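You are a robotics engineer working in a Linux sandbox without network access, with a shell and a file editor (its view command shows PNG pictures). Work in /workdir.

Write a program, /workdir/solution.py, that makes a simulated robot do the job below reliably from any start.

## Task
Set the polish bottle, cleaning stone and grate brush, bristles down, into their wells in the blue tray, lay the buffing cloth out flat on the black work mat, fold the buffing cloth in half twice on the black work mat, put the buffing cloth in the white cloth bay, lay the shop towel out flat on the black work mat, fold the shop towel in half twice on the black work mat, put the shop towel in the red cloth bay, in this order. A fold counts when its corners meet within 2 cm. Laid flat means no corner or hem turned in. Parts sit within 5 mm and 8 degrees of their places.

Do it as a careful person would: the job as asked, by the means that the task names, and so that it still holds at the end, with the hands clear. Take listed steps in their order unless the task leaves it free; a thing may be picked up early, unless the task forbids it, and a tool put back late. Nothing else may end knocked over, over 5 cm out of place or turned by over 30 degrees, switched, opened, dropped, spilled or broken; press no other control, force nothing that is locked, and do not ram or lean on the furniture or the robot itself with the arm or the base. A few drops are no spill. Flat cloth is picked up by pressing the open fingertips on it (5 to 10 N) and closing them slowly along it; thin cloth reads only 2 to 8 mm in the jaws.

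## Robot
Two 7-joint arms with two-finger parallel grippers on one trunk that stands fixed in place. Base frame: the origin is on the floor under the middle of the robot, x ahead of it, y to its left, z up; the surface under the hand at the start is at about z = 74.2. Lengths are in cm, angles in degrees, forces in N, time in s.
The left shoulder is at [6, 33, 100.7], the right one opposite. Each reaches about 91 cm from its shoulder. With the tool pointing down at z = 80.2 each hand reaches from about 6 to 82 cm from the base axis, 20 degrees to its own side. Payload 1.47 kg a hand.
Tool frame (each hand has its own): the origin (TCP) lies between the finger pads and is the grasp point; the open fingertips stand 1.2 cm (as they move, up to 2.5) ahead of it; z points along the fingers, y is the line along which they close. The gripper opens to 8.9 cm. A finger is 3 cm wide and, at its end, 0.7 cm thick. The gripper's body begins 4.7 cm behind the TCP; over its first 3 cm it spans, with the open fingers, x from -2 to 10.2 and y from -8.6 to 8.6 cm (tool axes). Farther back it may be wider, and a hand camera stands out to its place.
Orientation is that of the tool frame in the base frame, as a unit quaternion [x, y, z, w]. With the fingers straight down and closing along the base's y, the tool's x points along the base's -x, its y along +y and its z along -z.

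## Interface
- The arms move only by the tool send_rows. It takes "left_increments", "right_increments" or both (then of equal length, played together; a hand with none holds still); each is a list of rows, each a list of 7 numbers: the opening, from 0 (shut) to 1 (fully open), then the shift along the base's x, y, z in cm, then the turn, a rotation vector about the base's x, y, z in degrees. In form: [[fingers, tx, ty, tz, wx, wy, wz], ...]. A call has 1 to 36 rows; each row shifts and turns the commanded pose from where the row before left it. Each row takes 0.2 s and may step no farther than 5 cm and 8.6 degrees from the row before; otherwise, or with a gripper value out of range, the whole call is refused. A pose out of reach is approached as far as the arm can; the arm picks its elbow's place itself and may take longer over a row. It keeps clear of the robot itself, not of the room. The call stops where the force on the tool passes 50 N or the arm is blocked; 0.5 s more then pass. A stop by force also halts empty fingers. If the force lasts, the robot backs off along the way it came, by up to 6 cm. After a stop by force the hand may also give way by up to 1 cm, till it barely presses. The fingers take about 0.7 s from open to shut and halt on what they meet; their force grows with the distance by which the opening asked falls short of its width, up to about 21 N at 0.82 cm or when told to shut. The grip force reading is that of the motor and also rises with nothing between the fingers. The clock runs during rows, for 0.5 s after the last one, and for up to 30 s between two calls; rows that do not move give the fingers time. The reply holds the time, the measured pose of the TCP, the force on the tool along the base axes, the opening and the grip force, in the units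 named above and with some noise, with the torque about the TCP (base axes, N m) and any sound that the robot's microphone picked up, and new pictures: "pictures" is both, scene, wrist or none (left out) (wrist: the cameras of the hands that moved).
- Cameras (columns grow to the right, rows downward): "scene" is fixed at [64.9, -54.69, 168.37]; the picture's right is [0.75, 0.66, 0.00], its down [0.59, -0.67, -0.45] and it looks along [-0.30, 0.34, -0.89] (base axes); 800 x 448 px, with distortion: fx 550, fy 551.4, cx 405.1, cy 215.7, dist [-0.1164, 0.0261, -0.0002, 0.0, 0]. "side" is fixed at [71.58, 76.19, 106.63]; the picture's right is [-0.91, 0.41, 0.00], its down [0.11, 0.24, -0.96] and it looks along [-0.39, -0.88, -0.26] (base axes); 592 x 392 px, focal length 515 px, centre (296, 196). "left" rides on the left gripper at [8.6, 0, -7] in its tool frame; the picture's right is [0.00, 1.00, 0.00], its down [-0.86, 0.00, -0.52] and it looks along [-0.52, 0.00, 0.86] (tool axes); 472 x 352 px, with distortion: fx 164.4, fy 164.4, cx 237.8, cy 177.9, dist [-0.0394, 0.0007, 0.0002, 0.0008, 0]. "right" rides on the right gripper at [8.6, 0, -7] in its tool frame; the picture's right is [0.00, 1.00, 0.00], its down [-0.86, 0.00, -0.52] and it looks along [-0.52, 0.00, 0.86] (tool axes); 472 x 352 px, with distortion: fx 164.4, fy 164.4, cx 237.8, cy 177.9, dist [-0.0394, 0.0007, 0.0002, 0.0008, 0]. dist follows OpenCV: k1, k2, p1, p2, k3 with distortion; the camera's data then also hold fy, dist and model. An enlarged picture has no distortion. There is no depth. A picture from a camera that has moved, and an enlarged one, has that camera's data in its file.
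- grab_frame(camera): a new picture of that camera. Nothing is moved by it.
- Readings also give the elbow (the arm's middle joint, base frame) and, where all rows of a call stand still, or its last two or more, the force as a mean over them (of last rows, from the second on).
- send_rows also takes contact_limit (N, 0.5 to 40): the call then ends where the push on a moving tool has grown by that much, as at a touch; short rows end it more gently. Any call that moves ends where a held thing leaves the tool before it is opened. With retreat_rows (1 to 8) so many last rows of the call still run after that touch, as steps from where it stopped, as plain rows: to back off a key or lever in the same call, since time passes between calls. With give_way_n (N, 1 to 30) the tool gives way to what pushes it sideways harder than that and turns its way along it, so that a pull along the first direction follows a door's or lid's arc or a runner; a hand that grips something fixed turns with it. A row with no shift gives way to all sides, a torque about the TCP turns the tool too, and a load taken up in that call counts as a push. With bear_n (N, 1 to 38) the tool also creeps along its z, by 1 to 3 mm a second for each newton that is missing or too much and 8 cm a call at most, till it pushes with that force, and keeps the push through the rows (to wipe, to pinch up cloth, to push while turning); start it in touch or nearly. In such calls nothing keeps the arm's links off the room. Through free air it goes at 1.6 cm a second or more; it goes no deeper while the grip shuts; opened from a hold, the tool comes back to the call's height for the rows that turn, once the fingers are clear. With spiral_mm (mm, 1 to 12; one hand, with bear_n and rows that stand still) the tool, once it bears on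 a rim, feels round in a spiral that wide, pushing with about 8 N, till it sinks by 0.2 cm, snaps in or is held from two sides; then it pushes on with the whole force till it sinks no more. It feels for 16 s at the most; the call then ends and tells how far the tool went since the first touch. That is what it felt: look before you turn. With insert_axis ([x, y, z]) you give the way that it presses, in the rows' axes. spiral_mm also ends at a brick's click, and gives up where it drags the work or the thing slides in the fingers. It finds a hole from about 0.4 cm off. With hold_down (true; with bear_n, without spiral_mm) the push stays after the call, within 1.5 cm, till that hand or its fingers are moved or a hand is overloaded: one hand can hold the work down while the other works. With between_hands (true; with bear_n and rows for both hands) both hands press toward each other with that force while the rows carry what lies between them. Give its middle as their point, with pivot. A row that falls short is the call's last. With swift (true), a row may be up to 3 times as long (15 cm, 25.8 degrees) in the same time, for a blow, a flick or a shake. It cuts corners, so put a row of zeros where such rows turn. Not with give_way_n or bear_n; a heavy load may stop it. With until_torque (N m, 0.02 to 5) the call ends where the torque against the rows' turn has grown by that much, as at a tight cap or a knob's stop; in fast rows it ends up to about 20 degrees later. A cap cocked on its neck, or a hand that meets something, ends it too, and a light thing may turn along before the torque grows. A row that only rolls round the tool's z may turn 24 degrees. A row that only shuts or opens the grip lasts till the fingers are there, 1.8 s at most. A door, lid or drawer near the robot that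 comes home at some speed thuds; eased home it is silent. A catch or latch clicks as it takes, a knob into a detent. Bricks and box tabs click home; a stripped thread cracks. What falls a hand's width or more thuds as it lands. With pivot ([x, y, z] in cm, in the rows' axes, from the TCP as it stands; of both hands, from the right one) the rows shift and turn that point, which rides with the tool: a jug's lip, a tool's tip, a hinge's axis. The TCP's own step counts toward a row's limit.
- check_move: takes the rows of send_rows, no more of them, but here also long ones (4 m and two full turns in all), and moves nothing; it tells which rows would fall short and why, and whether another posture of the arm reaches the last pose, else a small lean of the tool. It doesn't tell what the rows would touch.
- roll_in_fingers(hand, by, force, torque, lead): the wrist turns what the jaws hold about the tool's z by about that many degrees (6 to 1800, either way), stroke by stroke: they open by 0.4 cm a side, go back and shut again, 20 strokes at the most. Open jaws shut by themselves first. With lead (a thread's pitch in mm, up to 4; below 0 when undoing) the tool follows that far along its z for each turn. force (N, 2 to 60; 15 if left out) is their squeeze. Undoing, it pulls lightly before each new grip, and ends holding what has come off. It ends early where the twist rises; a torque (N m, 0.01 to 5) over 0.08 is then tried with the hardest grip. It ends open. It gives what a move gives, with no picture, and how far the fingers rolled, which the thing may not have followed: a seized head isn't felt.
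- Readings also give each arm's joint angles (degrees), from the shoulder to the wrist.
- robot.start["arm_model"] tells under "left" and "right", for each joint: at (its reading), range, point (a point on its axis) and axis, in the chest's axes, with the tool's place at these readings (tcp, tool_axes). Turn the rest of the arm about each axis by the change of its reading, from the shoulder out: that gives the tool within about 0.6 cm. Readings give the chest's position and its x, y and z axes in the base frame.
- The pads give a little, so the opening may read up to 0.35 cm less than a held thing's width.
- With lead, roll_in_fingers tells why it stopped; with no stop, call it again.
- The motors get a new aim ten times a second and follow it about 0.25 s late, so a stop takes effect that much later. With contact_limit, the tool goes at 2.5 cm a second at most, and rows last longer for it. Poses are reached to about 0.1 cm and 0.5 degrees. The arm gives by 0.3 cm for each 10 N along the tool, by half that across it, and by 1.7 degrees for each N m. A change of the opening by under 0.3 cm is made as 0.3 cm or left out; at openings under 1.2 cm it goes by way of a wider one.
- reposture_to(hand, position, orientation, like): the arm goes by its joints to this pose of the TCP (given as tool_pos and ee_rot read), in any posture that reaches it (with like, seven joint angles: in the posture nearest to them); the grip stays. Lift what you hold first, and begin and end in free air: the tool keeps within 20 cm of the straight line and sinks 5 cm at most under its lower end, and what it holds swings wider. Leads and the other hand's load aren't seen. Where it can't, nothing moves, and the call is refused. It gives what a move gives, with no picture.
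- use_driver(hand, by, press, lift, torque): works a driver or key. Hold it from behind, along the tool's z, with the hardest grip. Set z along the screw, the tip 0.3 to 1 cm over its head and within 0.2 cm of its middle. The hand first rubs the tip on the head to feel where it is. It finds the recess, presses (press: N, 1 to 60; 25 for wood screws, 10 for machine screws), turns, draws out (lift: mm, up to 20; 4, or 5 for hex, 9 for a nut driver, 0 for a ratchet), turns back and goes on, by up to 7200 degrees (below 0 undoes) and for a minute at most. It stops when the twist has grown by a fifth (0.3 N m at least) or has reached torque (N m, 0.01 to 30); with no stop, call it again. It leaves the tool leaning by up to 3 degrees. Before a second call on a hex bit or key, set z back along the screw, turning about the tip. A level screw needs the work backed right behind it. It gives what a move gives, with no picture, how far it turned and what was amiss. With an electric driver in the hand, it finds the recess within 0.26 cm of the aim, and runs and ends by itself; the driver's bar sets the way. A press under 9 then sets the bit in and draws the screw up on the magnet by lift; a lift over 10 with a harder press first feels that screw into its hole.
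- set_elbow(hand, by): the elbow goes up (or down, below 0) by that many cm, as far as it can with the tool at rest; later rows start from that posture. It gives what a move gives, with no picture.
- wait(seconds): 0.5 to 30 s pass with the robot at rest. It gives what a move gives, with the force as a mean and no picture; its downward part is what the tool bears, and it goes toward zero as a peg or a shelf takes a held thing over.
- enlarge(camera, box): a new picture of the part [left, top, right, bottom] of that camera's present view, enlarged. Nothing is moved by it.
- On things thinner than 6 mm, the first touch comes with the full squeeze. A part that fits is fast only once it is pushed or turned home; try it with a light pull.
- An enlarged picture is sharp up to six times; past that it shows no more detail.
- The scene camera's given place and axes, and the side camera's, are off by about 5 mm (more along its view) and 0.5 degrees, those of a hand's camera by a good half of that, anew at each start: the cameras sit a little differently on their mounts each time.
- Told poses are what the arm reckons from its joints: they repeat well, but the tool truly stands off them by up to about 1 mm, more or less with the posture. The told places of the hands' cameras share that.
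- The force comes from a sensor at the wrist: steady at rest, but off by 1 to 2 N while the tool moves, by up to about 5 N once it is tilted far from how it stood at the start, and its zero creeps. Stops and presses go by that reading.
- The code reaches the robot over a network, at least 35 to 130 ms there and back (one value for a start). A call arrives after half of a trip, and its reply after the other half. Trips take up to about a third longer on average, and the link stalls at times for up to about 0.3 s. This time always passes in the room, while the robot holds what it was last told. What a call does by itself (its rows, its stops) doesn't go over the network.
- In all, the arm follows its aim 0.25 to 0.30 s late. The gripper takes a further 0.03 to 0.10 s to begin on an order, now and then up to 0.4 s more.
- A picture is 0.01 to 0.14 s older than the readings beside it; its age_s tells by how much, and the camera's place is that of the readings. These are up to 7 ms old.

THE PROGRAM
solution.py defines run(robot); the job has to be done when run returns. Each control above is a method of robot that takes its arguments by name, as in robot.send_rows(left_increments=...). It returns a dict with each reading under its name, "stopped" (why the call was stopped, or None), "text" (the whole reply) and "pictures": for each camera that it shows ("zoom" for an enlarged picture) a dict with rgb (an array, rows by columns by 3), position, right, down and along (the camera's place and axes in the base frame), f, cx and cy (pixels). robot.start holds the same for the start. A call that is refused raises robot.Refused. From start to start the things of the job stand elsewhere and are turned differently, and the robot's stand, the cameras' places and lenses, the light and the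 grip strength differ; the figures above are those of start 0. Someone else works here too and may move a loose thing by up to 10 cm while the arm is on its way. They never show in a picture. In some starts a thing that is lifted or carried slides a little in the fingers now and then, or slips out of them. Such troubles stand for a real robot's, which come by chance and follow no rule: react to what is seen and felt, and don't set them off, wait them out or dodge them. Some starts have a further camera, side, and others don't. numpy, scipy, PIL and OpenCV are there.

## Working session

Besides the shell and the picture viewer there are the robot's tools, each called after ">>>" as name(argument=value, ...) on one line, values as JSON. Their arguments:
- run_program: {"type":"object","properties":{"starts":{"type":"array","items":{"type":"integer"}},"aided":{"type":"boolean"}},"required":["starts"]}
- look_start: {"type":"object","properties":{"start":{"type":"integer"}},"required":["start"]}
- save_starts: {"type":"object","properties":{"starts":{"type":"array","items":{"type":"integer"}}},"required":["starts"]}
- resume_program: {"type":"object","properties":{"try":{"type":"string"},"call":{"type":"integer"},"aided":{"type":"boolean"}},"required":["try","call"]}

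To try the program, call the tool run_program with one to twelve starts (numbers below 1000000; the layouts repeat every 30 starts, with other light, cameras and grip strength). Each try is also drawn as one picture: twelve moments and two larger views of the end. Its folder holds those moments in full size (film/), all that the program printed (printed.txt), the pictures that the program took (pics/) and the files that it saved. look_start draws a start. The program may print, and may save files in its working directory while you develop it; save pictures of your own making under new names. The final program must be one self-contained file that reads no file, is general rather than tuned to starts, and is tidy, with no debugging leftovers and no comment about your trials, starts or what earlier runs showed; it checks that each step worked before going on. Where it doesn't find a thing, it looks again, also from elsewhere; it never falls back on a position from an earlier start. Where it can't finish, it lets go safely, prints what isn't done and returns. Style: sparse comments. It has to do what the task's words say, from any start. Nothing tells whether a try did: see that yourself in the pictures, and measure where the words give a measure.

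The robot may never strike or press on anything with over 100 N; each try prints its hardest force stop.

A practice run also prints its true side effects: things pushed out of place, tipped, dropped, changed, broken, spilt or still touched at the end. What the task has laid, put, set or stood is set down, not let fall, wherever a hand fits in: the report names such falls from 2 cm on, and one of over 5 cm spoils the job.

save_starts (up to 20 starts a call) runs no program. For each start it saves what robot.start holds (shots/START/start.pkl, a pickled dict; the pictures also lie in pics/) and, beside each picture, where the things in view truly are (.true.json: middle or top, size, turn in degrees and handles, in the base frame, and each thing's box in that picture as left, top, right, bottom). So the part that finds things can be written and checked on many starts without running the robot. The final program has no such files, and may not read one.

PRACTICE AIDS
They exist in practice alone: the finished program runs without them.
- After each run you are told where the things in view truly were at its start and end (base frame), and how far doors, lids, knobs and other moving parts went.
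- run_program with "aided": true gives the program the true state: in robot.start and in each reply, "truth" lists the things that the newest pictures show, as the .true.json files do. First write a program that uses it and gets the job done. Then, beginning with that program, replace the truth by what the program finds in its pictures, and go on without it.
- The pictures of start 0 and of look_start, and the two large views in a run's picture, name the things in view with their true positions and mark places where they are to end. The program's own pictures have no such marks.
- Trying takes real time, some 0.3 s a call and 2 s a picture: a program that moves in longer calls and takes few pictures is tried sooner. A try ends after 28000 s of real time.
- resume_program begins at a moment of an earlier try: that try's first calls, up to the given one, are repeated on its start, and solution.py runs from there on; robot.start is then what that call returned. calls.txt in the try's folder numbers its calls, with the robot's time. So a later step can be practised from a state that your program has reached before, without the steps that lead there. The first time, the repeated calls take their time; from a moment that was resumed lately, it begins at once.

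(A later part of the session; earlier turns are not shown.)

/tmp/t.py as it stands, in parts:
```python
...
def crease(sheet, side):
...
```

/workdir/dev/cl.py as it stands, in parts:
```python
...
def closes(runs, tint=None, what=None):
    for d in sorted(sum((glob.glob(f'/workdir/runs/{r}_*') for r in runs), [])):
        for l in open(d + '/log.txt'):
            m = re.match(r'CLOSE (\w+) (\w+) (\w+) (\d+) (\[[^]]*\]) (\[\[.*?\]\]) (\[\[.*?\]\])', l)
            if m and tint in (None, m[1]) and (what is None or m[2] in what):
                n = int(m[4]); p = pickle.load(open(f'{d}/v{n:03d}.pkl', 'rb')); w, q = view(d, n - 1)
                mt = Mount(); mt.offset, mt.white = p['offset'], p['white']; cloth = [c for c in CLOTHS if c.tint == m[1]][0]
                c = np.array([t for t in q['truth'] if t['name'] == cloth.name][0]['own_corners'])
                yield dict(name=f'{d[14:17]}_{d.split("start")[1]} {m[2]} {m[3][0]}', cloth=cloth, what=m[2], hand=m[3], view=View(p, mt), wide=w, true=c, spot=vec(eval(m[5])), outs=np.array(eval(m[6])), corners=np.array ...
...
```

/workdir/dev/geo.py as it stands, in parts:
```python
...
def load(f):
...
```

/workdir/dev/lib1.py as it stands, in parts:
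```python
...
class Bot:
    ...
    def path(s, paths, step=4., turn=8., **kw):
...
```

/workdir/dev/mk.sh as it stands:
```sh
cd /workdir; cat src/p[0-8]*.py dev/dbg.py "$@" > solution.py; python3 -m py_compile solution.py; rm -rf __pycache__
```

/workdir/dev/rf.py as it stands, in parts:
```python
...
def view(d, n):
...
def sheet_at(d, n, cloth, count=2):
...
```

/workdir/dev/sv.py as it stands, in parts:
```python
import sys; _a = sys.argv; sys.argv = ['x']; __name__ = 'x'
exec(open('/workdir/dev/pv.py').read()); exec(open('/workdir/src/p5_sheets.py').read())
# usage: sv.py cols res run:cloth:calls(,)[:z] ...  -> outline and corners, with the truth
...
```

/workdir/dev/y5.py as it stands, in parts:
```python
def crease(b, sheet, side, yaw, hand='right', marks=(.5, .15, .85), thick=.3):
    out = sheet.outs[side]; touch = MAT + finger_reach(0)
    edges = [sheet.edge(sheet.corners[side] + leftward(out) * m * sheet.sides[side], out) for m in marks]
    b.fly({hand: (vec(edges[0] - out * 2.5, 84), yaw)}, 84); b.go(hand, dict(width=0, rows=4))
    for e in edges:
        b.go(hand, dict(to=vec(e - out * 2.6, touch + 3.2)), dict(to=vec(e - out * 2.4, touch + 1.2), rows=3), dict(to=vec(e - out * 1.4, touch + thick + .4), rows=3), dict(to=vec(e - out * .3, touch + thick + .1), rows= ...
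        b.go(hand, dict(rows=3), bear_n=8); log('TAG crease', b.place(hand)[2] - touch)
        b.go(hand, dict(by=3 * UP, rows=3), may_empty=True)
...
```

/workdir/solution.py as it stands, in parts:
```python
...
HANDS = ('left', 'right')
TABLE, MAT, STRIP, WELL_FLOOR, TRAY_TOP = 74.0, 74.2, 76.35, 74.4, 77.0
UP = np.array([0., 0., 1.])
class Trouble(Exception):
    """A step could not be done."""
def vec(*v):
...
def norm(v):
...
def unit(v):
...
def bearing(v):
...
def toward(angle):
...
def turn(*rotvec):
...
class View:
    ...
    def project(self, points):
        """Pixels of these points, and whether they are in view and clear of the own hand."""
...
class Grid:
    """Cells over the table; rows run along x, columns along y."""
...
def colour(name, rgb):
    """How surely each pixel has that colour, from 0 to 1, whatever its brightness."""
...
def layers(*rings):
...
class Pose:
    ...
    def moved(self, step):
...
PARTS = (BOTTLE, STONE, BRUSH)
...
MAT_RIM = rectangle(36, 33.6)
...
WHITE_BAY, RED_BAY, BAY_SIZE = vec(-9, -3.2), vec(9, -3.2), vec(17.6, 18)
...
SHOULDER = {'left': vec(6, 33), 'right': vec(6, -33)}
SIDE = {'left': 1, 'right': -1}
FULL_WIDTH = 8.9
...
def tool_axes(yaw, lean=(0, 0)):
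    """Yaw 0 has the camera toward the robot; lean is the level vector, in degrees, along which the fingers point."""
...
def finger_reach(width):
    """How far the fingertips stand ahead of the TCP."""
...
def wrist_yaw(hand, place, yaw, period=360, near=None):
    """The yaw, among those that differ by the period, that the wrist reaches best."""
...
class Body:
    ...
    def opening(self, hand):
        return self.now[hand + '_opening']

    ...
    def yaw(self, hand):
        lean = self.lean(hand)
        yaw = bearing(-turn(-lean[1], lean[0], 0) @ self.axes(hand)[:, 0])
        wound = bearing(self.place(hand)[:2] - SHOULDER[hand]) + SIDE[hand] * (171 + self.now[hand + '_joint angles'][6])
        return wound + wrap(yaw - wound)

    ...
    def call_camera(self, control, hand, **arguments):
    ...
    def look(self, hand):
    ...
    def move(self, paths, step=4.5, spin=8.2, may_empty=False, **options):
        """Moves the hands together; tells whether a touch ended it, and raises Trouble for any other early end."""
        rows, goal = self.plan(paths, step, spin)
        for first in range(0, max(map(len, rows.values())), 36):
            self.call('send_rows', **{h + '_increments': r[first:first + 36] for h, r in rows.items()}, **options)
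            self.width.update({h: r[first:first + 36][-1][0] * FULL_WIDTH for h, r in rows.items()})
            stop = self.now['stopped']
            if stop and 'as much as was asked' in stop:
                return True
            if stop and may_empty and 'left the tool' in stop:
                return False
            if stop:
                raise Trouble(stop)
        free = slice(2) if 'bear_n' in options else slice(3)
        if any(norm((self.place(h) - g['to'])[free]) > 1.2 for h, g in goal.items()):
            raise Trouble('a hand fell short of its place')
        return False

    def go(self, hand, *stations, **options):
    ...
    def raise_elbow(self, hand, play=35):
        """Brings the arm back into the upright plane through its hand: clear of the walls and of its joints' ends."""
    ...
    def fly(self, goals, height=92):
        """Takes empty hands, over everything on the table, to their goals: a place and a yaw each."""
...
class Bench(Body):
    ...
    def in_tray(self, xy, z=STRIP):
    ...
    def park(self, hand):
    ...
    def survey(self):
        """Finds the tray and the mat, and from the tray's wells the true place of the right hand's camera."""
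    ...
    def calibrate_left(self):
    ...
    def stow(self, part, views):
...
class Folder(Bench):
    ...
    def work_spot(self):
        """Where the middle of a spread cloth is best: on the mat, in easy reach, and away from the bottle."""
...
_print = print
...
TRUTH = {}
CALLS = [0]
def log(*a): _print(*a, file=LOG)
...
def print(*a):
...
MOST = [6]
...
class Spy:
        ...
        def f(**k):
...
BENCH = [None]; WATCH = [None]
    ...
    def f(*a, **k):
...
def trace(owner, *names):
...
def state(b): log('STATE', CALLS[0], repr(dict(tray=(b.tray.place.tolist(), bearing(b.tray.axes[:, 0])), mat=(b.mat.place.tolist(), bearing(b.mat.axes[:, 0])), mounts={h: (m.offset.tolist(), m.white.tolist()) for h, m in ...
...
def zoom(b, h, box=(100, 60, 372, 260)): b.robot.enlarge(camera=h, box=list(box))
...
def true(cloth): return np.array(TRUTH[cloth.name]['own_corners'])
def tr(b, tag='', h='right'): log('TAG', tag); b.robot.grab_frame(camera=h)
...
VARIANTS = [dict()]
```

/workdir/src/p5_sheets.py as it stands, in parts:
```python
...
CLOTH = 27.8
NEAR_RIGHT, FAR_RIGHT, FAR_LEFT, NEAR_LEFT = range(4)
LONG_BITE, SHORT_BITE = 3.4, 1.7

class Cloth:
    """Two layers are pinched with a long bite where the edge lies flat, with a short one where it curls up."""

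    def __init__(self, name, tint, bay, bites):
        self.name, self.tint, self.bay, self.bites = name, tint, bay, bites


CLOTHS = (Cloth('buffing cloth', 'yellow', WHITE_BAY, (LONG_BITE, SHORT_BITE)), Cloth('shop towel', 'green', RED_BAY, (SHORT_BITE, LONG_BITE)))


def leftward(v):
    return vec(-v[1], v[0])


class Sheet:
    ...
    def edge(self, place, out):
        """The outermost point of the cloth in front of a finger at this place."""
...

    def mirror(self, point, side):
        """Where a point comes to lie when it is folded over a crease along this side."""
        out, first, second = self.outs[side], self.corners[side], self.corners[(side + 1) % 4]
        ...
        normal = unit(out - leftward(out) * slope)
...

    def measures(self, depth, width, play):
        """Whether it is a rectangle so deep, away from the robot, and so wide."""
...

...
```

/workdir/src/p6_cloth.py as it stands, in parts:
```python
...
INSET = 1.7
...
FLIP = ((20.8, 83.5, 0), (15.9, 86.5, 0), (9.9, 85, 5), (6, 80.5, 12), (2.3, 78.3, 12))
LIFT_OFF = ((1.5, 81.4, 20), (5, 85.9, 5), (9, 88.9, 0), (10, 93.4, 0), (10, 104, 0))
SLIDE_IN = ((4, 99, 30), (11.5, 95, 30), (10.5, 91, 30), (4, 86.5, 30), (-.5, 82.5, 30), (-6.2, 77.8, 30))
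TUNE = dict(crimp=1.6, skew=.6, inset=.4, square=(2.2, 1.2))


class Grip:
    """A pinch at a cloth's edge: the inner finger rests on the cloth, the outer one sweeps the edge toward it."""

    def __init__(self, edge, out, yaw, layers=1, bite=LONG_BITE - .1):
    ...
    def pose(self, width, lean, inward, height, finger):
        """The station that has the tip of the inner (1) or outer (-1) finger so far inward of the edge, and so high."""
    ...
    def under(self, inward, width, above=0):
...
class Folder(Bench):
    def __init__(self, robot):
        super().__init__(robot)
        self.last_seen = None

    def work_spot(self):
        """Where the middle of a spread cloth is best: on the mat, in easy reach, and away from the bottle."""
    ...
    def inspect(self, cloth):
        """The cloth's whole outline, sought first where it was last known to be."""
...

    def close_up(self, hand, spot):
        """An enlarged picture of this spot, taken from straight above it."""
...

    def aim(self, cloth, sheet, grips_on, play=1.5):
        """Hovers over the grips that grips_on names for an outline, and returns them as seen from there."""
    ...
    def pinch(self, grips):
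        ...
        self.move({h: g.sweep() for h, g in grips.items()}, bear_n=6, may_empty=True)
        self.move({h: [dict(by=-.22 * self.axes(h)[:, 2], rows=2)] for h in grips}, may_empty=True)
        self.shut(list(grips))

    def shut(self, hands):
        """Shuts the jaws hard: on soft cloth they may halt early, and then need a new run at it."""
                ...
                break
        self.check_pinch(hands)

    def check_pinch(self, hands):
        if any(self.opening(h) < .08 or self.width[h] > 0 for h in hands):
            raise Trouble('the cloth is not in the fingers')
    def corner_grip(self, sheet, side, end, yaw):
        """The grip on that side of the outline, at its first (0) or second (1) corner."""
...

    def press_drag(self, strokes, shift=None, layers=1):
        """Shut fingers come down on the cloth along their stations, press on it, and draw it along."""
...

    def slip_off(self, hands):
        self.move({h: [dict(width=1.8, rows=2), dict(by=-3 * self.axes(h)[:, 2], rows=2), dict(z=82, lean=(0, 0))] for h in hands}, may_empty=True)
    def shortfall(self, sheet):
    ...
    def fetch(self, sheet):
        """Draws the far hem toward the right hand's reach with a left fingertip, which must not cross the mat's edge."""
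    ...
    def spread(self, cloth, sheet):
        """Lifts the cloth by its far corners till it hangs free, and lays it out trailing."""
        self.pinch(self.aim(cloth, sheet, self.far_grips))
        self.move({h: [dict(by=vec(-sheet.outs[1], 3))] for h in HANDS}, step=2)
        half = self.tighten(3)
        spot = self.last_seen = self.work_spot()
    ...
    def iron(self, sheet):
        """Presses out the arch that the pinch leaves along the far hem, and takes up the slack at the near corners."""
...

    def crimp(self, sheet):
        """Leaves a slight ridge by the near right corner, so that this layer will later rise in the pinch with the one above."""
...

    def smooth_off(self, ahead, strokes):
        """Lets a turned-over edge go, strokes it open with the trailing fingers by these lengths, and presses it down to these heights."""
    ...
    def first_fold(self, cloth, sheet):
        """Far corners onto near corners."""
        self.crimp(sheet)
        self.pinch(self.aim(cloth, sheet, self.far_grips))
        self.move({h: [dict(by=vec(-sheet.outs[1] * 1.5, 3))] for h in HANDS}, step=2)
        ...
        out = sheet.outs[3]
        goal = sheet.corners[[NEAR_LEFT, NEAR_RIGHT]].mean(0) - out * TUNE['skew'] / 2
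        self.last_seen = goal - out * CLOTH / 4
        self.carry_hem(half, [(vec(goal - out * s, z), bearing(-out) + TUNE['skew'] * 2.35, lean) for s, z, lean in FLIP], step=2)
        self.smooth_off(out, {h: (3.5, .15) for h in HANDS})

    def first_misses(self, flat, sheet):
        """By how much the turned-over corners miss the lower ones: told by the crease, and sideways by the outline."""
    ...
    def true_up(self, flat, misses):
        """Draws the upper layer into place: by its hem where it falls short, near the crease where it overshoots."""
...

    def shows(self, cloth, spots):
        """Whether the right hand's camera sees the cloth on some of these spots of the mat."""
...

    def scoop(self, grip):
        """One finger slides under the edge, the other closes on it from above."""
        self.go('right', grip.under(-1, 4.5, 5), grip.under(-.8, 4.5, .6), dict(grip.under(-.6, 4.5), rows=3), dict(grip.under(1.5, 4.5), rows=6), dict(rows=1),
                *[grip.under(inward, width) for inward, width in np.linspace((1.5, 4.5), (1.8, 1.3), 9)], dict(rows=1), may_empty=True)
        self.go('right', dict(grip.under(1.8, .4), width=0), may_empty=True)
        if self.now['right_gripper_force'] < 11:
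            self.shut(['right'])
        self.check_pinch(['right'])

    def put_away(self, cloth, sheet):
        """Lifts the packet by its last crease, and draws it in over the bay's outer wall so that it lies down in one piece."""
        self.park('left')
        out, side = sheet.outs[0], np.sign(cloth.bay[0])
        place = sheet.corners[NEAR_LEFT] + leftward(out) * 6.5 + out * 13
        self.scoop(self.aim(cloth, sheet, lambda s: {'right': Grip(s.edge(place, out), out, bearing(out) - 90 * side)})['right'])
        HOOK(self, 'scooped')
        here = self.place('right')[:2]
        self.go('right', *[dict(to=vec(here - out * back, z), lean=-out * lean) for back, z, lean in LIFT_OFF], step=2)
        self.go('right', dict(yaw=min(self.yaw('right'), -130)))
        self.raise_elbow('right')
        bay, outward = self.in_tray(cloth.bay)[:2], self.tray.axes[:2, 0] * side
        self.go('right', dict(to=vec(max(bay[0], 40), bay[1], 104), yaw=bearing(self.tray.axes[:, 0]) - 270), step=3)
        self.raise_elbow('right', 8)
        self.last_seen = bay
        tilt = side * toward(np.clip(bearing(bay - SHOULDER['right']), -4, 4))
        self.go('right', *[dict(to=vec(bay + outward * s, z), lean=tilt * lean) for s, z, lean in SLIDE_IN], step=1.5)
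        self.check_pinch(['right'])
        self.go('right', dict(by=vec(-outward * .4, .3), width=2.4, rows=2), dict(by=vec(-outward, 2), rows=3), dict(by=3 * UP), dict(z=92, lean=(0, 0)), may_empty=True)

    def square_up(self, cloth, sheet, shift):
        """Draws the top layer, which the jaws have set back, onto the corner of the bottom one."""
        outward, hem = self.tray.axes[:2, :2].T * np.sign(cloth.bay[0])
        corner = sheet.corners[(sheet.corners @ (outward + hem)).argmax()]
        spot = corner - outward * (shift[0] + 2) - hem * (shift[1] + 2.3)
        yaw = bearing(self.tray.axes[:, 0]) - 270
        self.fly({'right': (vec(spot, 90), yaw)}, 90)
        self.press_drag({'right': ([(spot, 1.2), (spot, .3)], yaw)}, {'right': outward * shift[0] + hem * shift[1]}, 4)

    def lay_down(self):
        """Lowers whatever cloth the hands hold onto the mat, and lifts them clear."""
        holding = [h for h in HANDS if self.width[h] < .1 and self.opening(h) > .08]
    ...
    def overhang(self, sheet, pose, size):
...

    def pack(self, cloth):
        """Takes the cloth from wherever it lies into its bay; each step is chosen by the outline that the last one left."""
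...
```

```bash
cd /workdir; cp src/p6_cloth.py dev/p6_097.py; cp src/p5_sheets.py dev/p5_097.py; python3 - <<'F'
import re
s = open('src/p5_sheets.py').read()
a = s.index('class Cloth:'); b = s.index('def leftward')
s = s[:a] + '''class Cloth:
    """Two layers are pinched with a long bite where the edge lies flat, with a short one where it curls up."""

    def __init__(self, name, tint, bay, bite):
        self.name, self.tint, self.bay, self.bite = name, tint, bay, bite


CLOTHS = (Cloth('buffing cloth', 'yellow', WHITE_BAY, LONG_BITE), Cloth('shop towel', 'green', RED_BAY, SHORT_BITE))


''' + s[b:]
a = s.index('    def mirror('); b = s.index('    def measures(')
s = s[:a] + '''    def ways_out(self, k):
        """The outward directions at corner k: across the near or far hem, and across the right or left one."""
        return self.outs[[(3, 0), (1, 0), (1, 2), (3, 2)][k], ]

''' + s[b:]
s += '''

class Weave:
    """The mottle of the cloth beside one corner, by which that corner is known again when it lies on other layers."""
    CELL, INNER, OUTER = .05, -4.3, -.3

    def __init__(self, cloth, view, corner, ways):
        self.cloth = cloth
        self.sample = self.mottle(view, corner, ways, MAT + .1, self.INNER, self.OUTER)

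    def mottle(self, view, corner, ways, z, inner, outer):
        steps = Grid((inner, inner), (outer, outer), self.CELL)
        uv, seen = view.project(np.dstack([corner + steps.xy @ ways, np.full(steps.shape, z)]))
        rgb = view.sample(uv)
        light, is_cloth = np.log(rgb.mean(-1)), seen & (colour(self.cloth.tint, rgb) > .8)
        grain = cv2.GaussianBlur(light, (0, 0), 1) - cv2.GaussianBlur(light, (0, 0), 4)
        power = cv2.GaussianBlur(grain ** 2, (0, 0), 3)
        usual = np.median(power[is_cloth]) if is_cloth.any() else 1
        return np.float32(grain * is_cloth * np.sqrt(usual) / (power + usual))

    def find(self, view, guess, ways, z):
        """The corner's place near the guess, or None."""
        scene, size = self.mottle(view, guess, ways, z, -9, 3), len(self.sample)
        middle, found = np.full(2, (size - 1) / 2), []
        for angle in np.arange(-21, 22, 3.5):
            for shear in (-.06, 0, .06):
                warp = turn(0, 0, angle)[:2, :2] @ [[1, shear], [shear, 1]]
                sample = cv2.warpAffine(self.sample, np.c_[warp, middle - warp @ middle], (size, size))
                match = cv2.matchTemplate(scene, sample, cv2.TM_CCORR) / ((sample ** 2).sum() + 1e-6)
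                cell = np.unravel_index(match.argmax(), match.shape) + middle + (warp @ (middle + 1 - self.OUTER / self.CELL))[::-1]
                found.append((match.max(), guess + (cell * self.CELL - 9) @ ways))
        score, place = max(found, key=lambda f: f[0])
        self.score = score, max([s for s, p in found if norm(p - place) > 1.2], default=0)
        return place if score > 1.3 * self.score[1] else None
'''
open('src/p5_sheets.py', 'w').write(s)

s = open('src/p6_cloth.py').read()
def swap(a, b, new):
    global s
    i = s.index(a); j = s.index(b, i) if b else len(s); s = s[:i] + new + s[j:]
swap("TUNE = dict(", "\n\nclass Grip", "TUNE = dict(pre=0, along=6.5, drift=0)\n")
swap("    def __init__(self, robot):\n        super().__init__(robot)\n        self.last_seen", "    def work_spot", '''    def __init__(self, robot):
        super().__init__(robot)
        self.last_seen = self.flat = self.weaves = None

''')
swap("    def close_up(", "    def aim(", '''    def close_ups(self, corners):
        """For each hand, an enlarged picture from straight above of a corner, given with its ways out."""
        spots, goals = {h: corner - 2 * ways.sum(0) for h, (corner, ways) in corners.items()}, {}
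        for h, spot in spots.items():
            yaw = 270 if h == 'left' else -90 if spot[1] > self.tray.place[1] + 9 else -270
            goals[h] = vec(np.clip(spot[0], 32, 62), spot[1] + 8.6 * toward(yaw)[1], 92), yaw
        self.fly(goals, 90)
        views = {}
        for h, spot in spots.items():
            pixel = np.clip(self.look(h).project(vec(spot, MAT + 1))[0], (62, 46), (410, 306))
            box = [int(v) for v in vec(pixel - (62, 46), pixel + (62, 46))]
            views[h] = View(self.call_camera('enlarge', h, box=box), self.mounts[h])
            HOOK(self, 'close', h, *corners[h])
        return views

    def learn(self, cloth, sheet):
        """Notes the flat cloth's outline, and its weave by the three corners that will come to lie on top."""
        self.weaves = {}
        for corners in ({'right': FAR_RIGHT, 'left': FAR_LEFT}, {'right': NEAR_RIGHT}):
            views = self.close_ups({h: (sheet.corners[k], sheet.ways_out(k)) for h, k in corners.items()})
            for h, k in corners.items():
                self.weaves[k] = Weave(cloth, views[h], sheet.corners[k], sheet.ways_out(k))
        self.flat = sheet

    def lower_corner(self, sheet, k):
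        """Where a near corner of the bottom layer is: as on the flat cloth, unless that has been moved."""
        return self.flat.corners[k] if norm(self.flat.corners[k] - sheet.corners[k]) < 3 else sheet.corners[k]

    def top_corner(self, cloth, k, view, guess, ways):
        return self.weaves[k].find(view, guess, ways, MAT + .6)

''')
swap("    def press_drag(", "    def slip_off", '''    def press(self, strokes, shift=None, layers=1, lean=(0, 0), **options):
        """Shut fingers come down on the cloth along their stations, press on it, and draw it along."""
        paths = {}
        for h, (way, yaw) in strokes.items():
            axes = tool_axes(yaw, lean)
            tip = axes[:, 2] * finger_reach(0) - UP * (np.abs(axes[2, :2]) @ (1.5, .7))
            paths[h] = [dict(to=vec(xy, MAT - .1 + .1 * layers + up) - tip, yaw=yaw, lean=lean, width=0, rows=2) for xy, up in way]
        self.move({h: [dict(path[0], z=80)] + path for h, path in paths.items()}, may_empty=True)
        self.move({h: [dict(rows=2)] + ([dict(by=vec(shift[h], 0), rows=int(2 * norm(shift[h])) + 1)] if shift else []) for h in strokes},
                  bear_n=3, may_empty=True, **options)

    def press_drag(self, strokes, *how):
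        self.press(strokes, *how)
        self.move({h: [dict(by=.6 * UP, rows=2), dict(z=80)] for h in strokes}, may_empty=True)

''')
swap("    def crimp(", "    def smooth_off", '''    def crimp(self, cloth, sheet):
        """Leaves a slight bend by the near right corner, so that this layer will later rise in the pinch with the one above."""
        grip = self.corner_grip(sheet, 0, 0, 0)
        wide, narrow = (grip.pose(width, 0, LONG_BITE, .1, 1) for width in (2.8, 1.2))
        self.fly({'right': (wide['to'] + 5 * UP, grip.yaw)}, 86)
        if cloth.bite == SHORT_BITE:
            self.pinch({'right': Grip(grip.edge, grip.out, grip.yaw, 1, SHORT_BITE)})
            HOOK(self, 'curl')
        else:
            self.go('right', grip.pose(2.8, 0, LONG_BITE, .8, 1), dict(wide, rows=3))
            self.go('right', dict(rows=3), dict(by=(narrow['to'] - wide['to']) * (1, 1, 0), width=1.2, rows=5), bear_n=6, may_empty=True)
        self.go('right', dict(by=vec(grip.out * .4, 1.5), width=1.8, rows=2), dict(z=84, lean=(0, 0)), may_empty=True)

''')
s = s.replace('''        self.move({h: [dict(by=-.22 * self.axes(h)[:, 2], rows=2)] for h in grips}, may_empty=True)
        self.shut(list(grips))
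''', '''        self.move({h: [dict(by=-.22 * self.axes(h)[:, 2], rows=2)] for h in grips}, may_empty=True)
        self.shut(list(grips))
''')
s = s.replace('''                break
        self.check_pinch(hands)

''', '''                break

''')
s = s.replace('''        self.pinch(self.aim(cloth, sheet, self.far_grips))
''', '''        self.pinch(self.aim(cloth, sheet, self.far_grips))
        self.check_pinch(HANDS)
''')
swap("        self.crimp(sheet)\n", "        self.pinch(self.aim", "        self.learn(cloth, sheet)\n        self.crimp(cloth, sheet)\n")
s = s.replace("out * TUNE['skew'] / 2", "out * .3").replace("TUNE['skew'] * 2.35", "1.4")
swap("    def first_misses(", "    def shows(", '''    def true_up(self, cloth, sheet):
        """Draws the upper layer onto the lower corners if it misses them: by its hem where it falls short, else near the crease."""
        pairs = {'right': (FAR_RIGHT, NEAR_RIGHT), 'left': (FAR_LEFT, NEAR_LEFT)}
        corners = {h: (self.lower_corner(sheet, lower), sheet.ways_out(lower)) for h, (_, lower) in pairs.items()}
        views, strokes, shifts = self.close_ups(corners), {}, {}
        for h, (corner, ways) in corners.items():
            top = self.top_corner(cloth, pairs[h][0], views[h], corner, ways)
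            if top is None:
                return False
            miss = top - corner
            spot = top - vec(9.5 if miss @ ways[0] > 0 else 3.5, 3.5) @ ways
            strokes[h], shifts[h] = ([(spot, 1), (spot, .3)], 90 + 180 * SIDE[h]), -miss - unit(miss) * min(norm(miss) / 2, .3)
        if max(map(norm, shifts.values())) < 1.55:
            return False
        self.fly({h: (vec(way[0][0], 84), yaw) for h, (way, yaw) in strokes.items()}, 86)
        self.press_drag(strokes, shifts, 2)
        return True

    def second_fold(self, cloth, sheet):
        """Right end onto left end. The hands lean apart, to have room so close together."""
        start, goal = (self.lower_corner(sheet, k) for k in (NEAR_RIGHT, NEAR_LEFT))
        out, far, bite = sheet.outs[0], leftward(sheet.outs[0]), cloth.bite
        self.pinch(self.aim(cloth, sheet, lambda s: {'right': Grip(s.edge(start + far * INSET, out), out, bearing(far), 2, bite)}))
        HOOK(self, 'right')
        inset = (self.place('right')[:2] - start) @ far
        if not .18 < self.opening('right') < .75 or self.shows(cloth, [start + far * a - out * b for a in (.8, 1.4, 2, 2.6) for b in (.3, .7, 1.1, 1.5)]):
            raise Trouble('the two layers are not both in the fingers')
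        self.go('right', dict(by=vec(-far * .65, 0), z=77.3, lean=far * 15, rows=3))
        place = sheet.corners[FAR_RIGHT] - far * 1.8
        self.pinch(self.aim(cloth, sheet, lambda s: {'left': Grip(s.edge(place, out), out, bearing(far) + 180, 2, LONG_BITE)}, 4))
        HOOK(self, 'left')
        self.check_pinch(HANDS)
        leans, short = {'left': -14, 'right': 12}, {'left': 0, 'right': LONG_BITE - bite}
        self.move({h: [dict(by=vec(-out + far * (.6 if h == 'left' else .1), 3), lean=far * leans[h])] for h in HANDS}, step=2)
        paths, ahead = {}, sheet.outs[2]
        across = -leftward(ahead)
        for h in HANDS:
            line = goal + across * (inset + .4 - short['right'] * .5 + (self.place(h) - self.place('right'))[:2] @ far)
            paths[h] = [dict(to=vec(line - ahead * (s + short[h] * (s - CLOTH / 2) / 18), z), yaw=bearing(across) + 180 * (h == 'left'),
                             lean=across * leans[h] - ahead * lean) for s, z, lean in FLIP]
        self.last_seen = sheet.centre + ahead * CLOTH / 4
        self.move(paths, step=2)
        self.check_pinch(HANDS)
        self.smooth_off(ahead, {'left': (3.9, 1.2), 'right': (bite + .5, .45)})
        self.move({h: [dict(by=vec(-far * leans[h] / 3, 4), lean=(0, 0))] for h in HANDS})
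        if bite == LONG_BITE:
            self.park('left')
            HOOK(self, 'untouched')
            low = MAT + finger_reach(0) + .8
            self.go('right', *[dict(to=vec(goal + across * INSET - ahead * s, low + up), width=0, rows=rows)
                               for s, up, rows in ((6, 4, 1), (6, .2, 3), (5, 0, 2), (1.5, 0, 6), (.8, .8, 2), (.8, 4, 1))], may_empty=True)

''')
swap("    def scoop(", "    def lay_down(", '''    def scoop(self, grip):
        """One finger slides under the edge, the other closes on it from above."""
        for depth, width in ((1.5, 4.5), (2.1, 3.5), (1, 4)):
            self.go('right', dict(grip.under(depth, width), rows=6), dict(rows=1),
                    *[grip.under(*stage) for stage in np.linspace((depth, width), (depth + .3, 1.3), 9)], dict(rows=1), may_empty=True)
            self.go('right', dict(grip.under(depth + .3, .4), width=0), may_empty=True)
            if self.now['right_gripper_force'] < 11:
                self.shut(['right'])
            HOOK(self, 'closed')
            if self.opening('right') < .7:
                break
        self.check_pinch(['right'])

    def put_away(self, cloth, sheet):
        """Lifts the packet by its last crease, and draws it in over the bay's outer wall so that it lies down in one piece."""
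        self.park('left')
        out, side = sheet.outs[0], np.sign(cloth.bay[0])
        place = sheet.corners[NEAR_LEFT] + leftward(out) * TUNE['along'] + out * 13
        grip = self.aim(cloth, sheet, lambda s: {'right': Grip(s.edge(place, out), out, bearing(out) - 90 * side)})['right']
        self.go('right', grip.under(-1, 4.5, 5), grip.under(-.8, 4.5, .6), dict(grip.under(-.6, 4.5), rows=3))
        pin = sheet.edge(place, -out) + out * (3.9 + TUNE['pre'])
        self.fly({'left': (vec(pin - out * 5, 86), bearing(out) + 360)}, 88)
        self.press({'left': ([(pin, 1.2), (pin, .3)], bearing(out) + 360)}, {'left': -out * TUNE['pre']}, 4, out * 12, hold_down=True)
        HOOK(self, 'pinned')
        self.scoop(grip)
        self.go('left', dict(by=.6 * UP, rows=2), dict(by=vec(-out, 3)), dict(by=vec(-out * 14, 12), lean=(0, 0)), may_empty=True)
        HOOK(self, 'scooped')
        self.park('left')
        here = self.place('right')[:2]
        self.go('right', *[dict(to=vec(here - out * back, z), lean=-out * lean) for back, z, lean in LIFT_OFF], step=2)
        self.go('right', dict(yaw=min(self.yaw('right'), -130)))
        self.raise_elbow('right')
        outward, hem = self.tray.axes[:2, :2].T * side
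        bay = self.in_tray(cloth.bay)[:2] + hem * (6.5 - TUNE['along'])
        self.go('right', dict(to=vec(max(bay[0], 40), bay[1], 104), yaw=bearing(self.tray.axes[:, 0]) - 270), step=3)
        self.raise_elbow('right', 8)
        HOOK(self, 'over')
        self.last_seen = bay
        tilt = side * toward(np.clip(bearing(bay - SHOULDER['right']), -4, 4))
        self.go('right', *[dict(to=vec(bay + outward * s + hem * TUNE['drift'] * np.clip((-s - 3) / 7, -1, 1), z), lean=tilt * lean) for s, z, lean in SLIDE_IN], step=1.5)
        self.check_pinch(['right'])
        self.go('right', dict(by=vec(-outward * .4, .3), width=2.4, rows=2), dict(by=vec(-outward, 2), rows=3), dict(by=3 * UP), dict(z=92, lean=(0, 0)), may_empty=True)

    def square_up(self, cloth, corner, ways):
        """Draws the packet's top layer onto this corner of the bottom one; tells whether it had to."""
        top = self.top_corner(cloth, NEAR_RIGHT, self.close_ups({'right': (corner, ways)})['right'], corner, ways)
        if top is None:
            return False
        miss = top - corner + vec(.3, .35) @ ways
        if norm(miss) < .7:
            return False
        shift = -miss * 1.1 - unit(miss) * .3
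        spot = top - np.where(ways @ shift < -.4, 5.5, 2.6) @ ways
        yaw = wrist_yaw('right', spot, bearing(ways[0]), 180, -270)
        self.fly({'right': (vec(max(spot[0], 30), spot[1], 90), yaw)}, 90)
        self.press_drag({'right': ([(spot, 1.2), (spot, .3)], yaw)}, {'right': shift}, 4, (-15 * (spot[0] < 32), 0))
        self.go('right', dict(to=vec(max(spot[0], 32), spot[1], 90), lean=(0, 0)))
        return True

''')
swap("    def pack(", None, '''    def lay_flat_or_fold(self, cloth, sheet, tries):
        on_mat = self.overhang(sheet, self.mat, 2 * MAT_RIM[0]) < .5 and self.shortfall(sheet) < 0
        if on_mat and sheet.measures(CLOTH, CLOTH, .75) and sheet.area > 712:
            STEP(self, cloth, 'flat', sheet)
            self.first_fold(cloth, sheet)
        elif on_mat and sheet.measures(CLOTH, CLOTH, 3.2) and tries['iron'] < 2 * tries['spread']:
            tries['iron'] += 1
            self.iron(sheet)
        elif self.shortfall(sheet) > -.7:
            self.fetch(sheet)
        else:
            tries['spread'] += 1
            self.flat = None
            self.spread(cloth, sheet)

    def pack(self, cloth):
        """Takes the cloth from wherever it lies into its bay; each step is chosen by the outline that the last one left."""
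        self.last_seen, self.flat = self.mat.place[:2] + cloth.bay * (1.4, 0) + (3, 36), None
        bay, tries = Pose(self.in_tray(cloth.bay), self.tray.axes), Counter()
        for _ in range(24):
            try:
                sheet = self.inspect(cloth)
                if norm(sheet.centre - bay.place[:2]) < 8:
                    STEP(self, cloth, 'bay', sheet)
                    ways = self.tray.axes[:2, 1::-1].T * np.sign(cloth.bay[0])
                    corner = sheet.corners[(sheet.corners @ ways.sum(0)).argmax()]
                    for _ in range(3):
                        if not self.square_up(cloth, corner, ways):
                            break
                        STEP(self, cloth, 'square', None)
                    return
                elif self.flat and sheet.area < 290:
                    STEP(self, cloth, 'fold2', sheet)
                    self.park('left')
                    self.close_ups({'right': (self.lower_corner(sheet, NEAR_LEFT), sheet.ways_out(NEAR_LEFT))})
                    self.put_away(cloth, sheet)
                elif self.flat and sheet.measures(CLOTH / 2 + .3, CLOTH + .2, 3):
                    STEP(self, cloth, 'fold1', sheet)
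                    tries['true up'] += 1
                    if tries['true up'] > 4 or not self.true_up(cloth, sheet):
                        self.second_fold(cloth, sheet)
                else:
                    self.lay_flat_or_fold(cloth, sheet, tries)
            except Trouble as trouble:
                print(f'{cloth.name}: {trouble}')
                tries['trouble'] += 1
                self.lay_down()
                if tries['trouble'] > 5:
                    break
        raise Trouble(f'the {cloth.name} is not folded in its bay')
''')
open('src/p6_cloth.py', 'w').write(s)
F
cat > dev/r7.py <<'F'
trace(Folder, 'crimp', 'true_up', 'square_up', 'lay_down', 'iron', 'learn', 'scoop')
CL = [0]; STAGE = ['']
J = lambda a: str(np.round(a, 1).tolist()).replace(' ', '')
def line4(cloth):
    c = true(cloth); D = np.linalg.norm(c[:, None] - c, axis=-1); H = np.linalg.norm((c[:, None] - c)[..., :2], axis=-1)
    return f'c0 {J(c[0])} rel {J(c[1:] - c[0])} max {D.max():.1f} xy {H.max():.1f}'
def HOOK(b, what, *a):
    if what == 'close': log('CLOSE2', CL[0].tint, STAGE[0], a[0], CALLS[0], a[1].round(2).tolist(), a[2].round(3).tolist()); return
    if what in ('untouched', 'pinned', 'scooped', 'over'): tr(b); log('RESULT', CL[0].tint, what, '#%d' % CALLS[0], line4(CL[0])); return
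    if what in ('right', 'curl', 'closed'): zoom(b, 'right', (170, 130, 302, 230))
    log('RESULT   hook', what, 'op', b.opening('right'), b.opening('left'), 'gf', b.now['right_gripper_force'])
def STEP(b, cloth, what, s):
    CL[0] = cloth; STAGE[0] = what
    if s is None: tr(b)
    c = true(cloth); D = np.linalg.norm(c[:, None] - c, axis=-1)
    if what in ('fold2', 'bay', 'square'): line = line4(cloth)
    elif what == 'fold1': line = f'{J(c[2] - c[1])} {J(c[3] - c[0])} max {max(D[1, 2], D[0, 3]):.1f}'
    else: line = f"open {TRUTH[cloth.name]['lies_open']} top {TRUTH[cloth.name]['top_z']} {J(c)}"
    log('RESULT', cloth.tint, what, '#%d' % CALLS[0], line)
    if s: log('RESULT   seen', f'area {s.area:.0f} sides {s.sides.round(1)} gaps {s.gaps.round(1)} corners {J(s.corners)}'); state(b)
_top = Folder.top_corner
def top_corner(b, cloth, k, view, guess, ways):
    p = _top(b, cloth, k, view, guess, ways); t = true(cloth)[k + 1, :2]
    log('RESULT   weave', k + 1, 'score', np.round(b.weaves[k].score, 2), 'err', None if p is None else J(ways @ (p - t)), 'guess-c', J(ways @ (guess - true(cloth)[1 if k == 1 else 0, :2])))
    return t if USE_TRUTH else p
Folder.top_corner = top_corner
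def run(robot):
    b = Folder(Spy(robot)); BENCH[0] = b; MOST[0] = 7
    v = min(POSES, key=lambda p: norm(vec(p[1]) - vec(robot.start['right_tool_pos'], robot.start['left_tool_pos'])))[0]; TUNE.update(VARIANTS[v % len(VARIANTS)]); log('RESULT variant', VARIANTS[v % len(VARIANTS)])
    try:
        views = b.survey()
        for part in PARTS: b.stow(part, views)
        b.park('right'); b.calibrate_left(); state(b)
        for cloth in CLOTHS: b.pack(cloth)
    except Exception: print(traceback.format_exc()[-100:]); log(traceback.format_exc())
F
cat > dev/mv.sh <<'F'
# usage: mv.sh "starts" 'python settings' -> dev build whose variants go by the order of the starts
cd /workdir; python3 - $1 > /tmp/V.py <<'G'
import sys, pickle
out = []
for i, n in enumerate(sys.argv[1:]):
    s = pickle.load(open(f'/workdir/shots/{n}/start.pkl', 'rb')); out.append((i, list(s['right_tool_pos']) + list(s['left_tool_pos'])))
print('POSES =', out)
G
echo "$2" >> /tmp/V.py; sh dev/mk.sh ${3:-dev/r7.py} /tmp/V.py
F
sh dev/mv.sh "2 5 6 7 11 12 15 16 17 18 20 21" "USE_TRUTH = True
VARIANTS = [dict(pre=p, along=a, drift=d) for p, a, d in ((0,6.5,0),(1.1,6.5,0),(0,5.3,0),(1.1,5.3,0),(0,6.5,2),(1.1,6.5,2))]"; python3 - <<'F'
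import re
exec(open('/workdir/dev/rf.py').read())
s, c = sheet_at('/workdir/runs/097_start0', 126, CLOTHS[0]); print(s.ways_out(0), s.ways_out(3))
F
grep -n "def press\b" -A3 solution.py | head; cat /tmp/V.py | cut -c1-200
```

```text
[[-1.   0.1]
 [-0.1 -1. ]] [[-1.   0.1]
 [ 0.1  1. ]]
1122:    def press(self, strokes, shift=None, layers=1, lean=(0, 0), **options):
1123-        """Shut fingers come down on the cloth along their stations, press on it, and draw it along."""
1124-        paths = {}
1125-        for h, (way, yaw) in strokes.items():
POSES = [(0, [38.08, -9.1, 106.17, 37.94, 26.55, 106.96]), (1, [42.46, -18.54, 108.32, 42.36, 18.69, 108.05]), (2, [41.94, -19.6, 105.22, 42.95, 17.17, 100.21]), (3, [42.48, -18.35, 105.09, 42.93, 17.
USE_TRUTH = True
VARIANTS = [dict(pre=p, along=a, drift=d) for p, a, d in ((0,6.5,0),(1.1,6.5,0),(0,5.3,0),(1.1,5.3,0),(0,6.5,2),(1.1,6.5,2))]
```

```bash
cd /workdir; cat > dev/mock.py <<'F'
"""Runs the cloth steps against a kinematic stand-in, to catch coding errors."""
import os, sys, pickle, copy
os.makedirs('/tmp/mock', exist_ok=True); os.chdir('/tmp/mock')
exec(open('/workdir/solution.py').read())
D = '/workdir/runs/097_start13'
def pic(n): return pickle.load(open(f'{D}/v{n:03d}.pkl', 'rb'))
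class Mock:
    class Refused(Exception): pass
    def __init__(s):
        p = pic(129); s.start = s.r = dict(p['pose'], truth=p['truth']); s.n = 129; s.rows = 0
    def send_rows(s, **k):
        r = s.r = dict(s.r, stopped=None, text='')
        for h in HANDS:
            rows = k.get(h + '_increments', []); assert len(rows) <= 36
            for row in rows:
                assert 0 <= row[0] <= 1 and norm(row[1:4]) <= 5 and norm(row[4:]) <= 8.6, row
                old = Body.yaw(B, h) if False else None
                r[h + '_tool_pos'] = (vec(r[h + '_tool_pos']) + row[1:4]).tolist()
                r[h + '_ee_rot'] = (Rotation.from_rotvec(row[4:], degrees=True) * Rotation.from_quat(r[h + '_ee_rot'])).as_quat().tolist()
                j = list(r[h + '_joint angles']); j[6] += SIDE[h] * row[6]; j[2] = j[4] = 0; r[h + '_joint angles'] = j
                r[h + '_opening'] = max(row[0] * FULL_WIDTH, .3); r[h + '_gripper_force'] = 20
        return r
    def reposture_to(s, **k): return s.r
    def grab_frame(s, camera): p = pic(130 if camera == 'right' else 129); return dict(pictures={camera: p}, truth=p['truth'])
    def enlarge(s, camera, box): return s.grab_frame(camera)
b = Folder(Spy(Mock())); BENCH[0] = b
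S = eval([l for l in open(D + '/log.txt') if l.startswith('STATE')][0].split(' ', 2)[2]); b.seated = list(PARTS)
b.tray, b.mat = (Pose(S[k][0], turn(0, 0, S[k][1])) for k in ('tray', 'mat'))
for h, (o, w) in S['mounts'].items(): b.mounts[h].offset, b.mounts[h].white = vec(o), np.float32(w)
b.last_seen = b.work_spot(); sheet = b.inspect(CLOTHS[0]); b.shows = lambda *a: False; _aim = b.aim; b.aim = lambda c, s, g, play=0: _aim(c, s, g, 99)
for cloth in CLOTHS:
    CL[0] = cloth; b.see = lambda *a: sheet
    b.first_fold(cloth, sheet); _print(b.true_up(cloth, sheet)); b.second_fold(cloth, sheet); b.put_away(cloth, sheet)
    ways = b.tray.axes[:2, 1::-1].T * np.sign(cloth.bay[0]); _print(b.square_up(cloth, b.in_tray(cloth.bay)[:2] + 7 * ways.sum(0), ways))
    b.iron(sheet); b.spread(cloth, sheet); b.fetch(sheet); b.lay_down()
_print('calls', CALLS)
F
sh dev/mv.sh "2 5 6 7 11 12 15 16 17 18 20 21" "USE_TRUTH = True
VARIANTS = [dict(pre=p, along=a) for p, a in ((0,6.5),(1.1,6.5),(0,5.4),(1.1,5.4),(0,4.4),(1.1,4.4))]"; python3 dev/mock.py && sed -n '/^put_away/,/^square_up/p' /tmp/mock/log.txt | head -40 | sed -E 's/ ey [-0-9]+ j7 [-0-9]+ J\[[^]]*\]//g; s/ F\[[^]]*\]//g; s/ +/ /g' | cut -c1-150
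```

```text
False
True
True
True
calls [239]
put_away (buffing cloth [area 378 corners [[35.2, -22.8], [49.3, -23.8], [49.7, 3.8], [35.9, 5.1]] sides [14.15 27.67 13.87 27.98] gaps [0.15 0.54 0.4
 #57 t244.1 send l [42. 38. 98.] op 2.4 gf 20 
aim (buffing cloth [area 378 corners [[35.2, -22.8], [49.3, -23.8], [49.7, 3.8], [35.9, 5.1]] sides [14.15 27.67 13.87 27.98] gaps [0.15 0.54 0.45 0.5
 #58 t244.1 send r [ 41.26 -21.58 86. ] op 0.3 gf 20 
 #59 look right
 -> aim {right:[[ 41.2 -22.83] yaw -2]}
 #60 t244.1 send r [ 41.2 -22.94 77.87] op 4.5 gf 20 
 #61 t244.1 send l [42.43 5.36 86. ] op 2.4 gf 20 
 #62 t244.1 send l [42.23 0.89 77.58] op 0.3 gf 20 
 #63 t244.1 send {'bear_n': 3, 'hold_down': True} l [42.23 0.89 77.58] op 0.3 gf 20 
TAG 
 #64 look right
RESULT yellow pinned #64 c0 [36.1,5.1,74.3] rel [[-0.1,-28.0,0.0],[-0.6,-27.7,1.2],[0.1,-0.3,1.1]] max 28.0 xy 28.0
scoop ([[ 41.2 -22.83] yaw -2])
 #65 t244.1 send r [ 41.24 -21.94 77.09] op 1.3 gf 20 
 #66 t244.1 send r [ 41.22 -22.31 76.83] op 0.3 gf 20 
 #67 zoom right
RESULT hook closed op 0.3 0.3 gf 20
 #68 t244.1 send l [42.89 15.88 93.18] op 0.3 gf 20 
TAG 
 #69 look right
RESULT yellow scooped #69 c0 [36.1,5.1,74.3] rel [[-0.1,-28.0,0.0],[-0.6,-27.7,1.2],[0.1,-0.3,1.1]] max 28.0 xy 28.0
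 #70 t244.1 send l [42. 38. 98.] op 0.3 gf 20 
 #71 t244.1 send r [ 41.66 -12.32 104. ] op 0.3 gf 20 
 #72 t244.1 send r [ 41.66 -12.32 104. ] op 0.3 gf 20 
 #73 t244.1 send r [ 41.53 -45.3 104. ] op 0.3 gf 20 
TAG 
 #74 look right
RESULT yellow over #74 c0 [36.1,5.1,74.3] rel [[-0.1,-28.0,0.0],[-0.6,-27.7,1.2],[0.1,-0.3,1.1]] max 28.0 xy 28.0
 #75 t244.1 send r [ 47.73 -45.33 77.8 ] op 0.3 gf 20 
 #76 t244.1 send r [ 49.13 -45.34 92. ] op 2.4 gf 20 
square_up (buffing cloth [ 34.5 -52.26] [[-0.01 -1. ] [-1. 0.01]])
put_away (shop towel [area 378 corners [[35.2, -22.8], [49.3, -23.8], [49.7, 3.8], [35.9, 5.1]] sides [14.15 27.67 13.87 27.98] gaps [0.15 0.54 0.45 0
 #178 t244.1 send l [42. 38. 98.] op 2.4 gf 20 
aim (shop towel [area 378 corners [[35.2, -22.8], [49.3, -23.8], [49.7, 3.8], [35.9, 5.1]] sides [14.15 27.67 13.87 27.98] gaps [0.15 0.54 0.45 0.58]]
 #179 t244.1 send r [ 41.26 -21.58 86. ] op 2.4 gf 20 
 #180 look right
 -> aim {right:[[ 41.2 -22.83] yaw -182]}
 #181 t244.1 send r [ 41.2 -22.94 77.87] op 4.5 gf 20 
 #182 t244.1 send l [42.43 5.36 86. ] op 2.4 gf 20 
```

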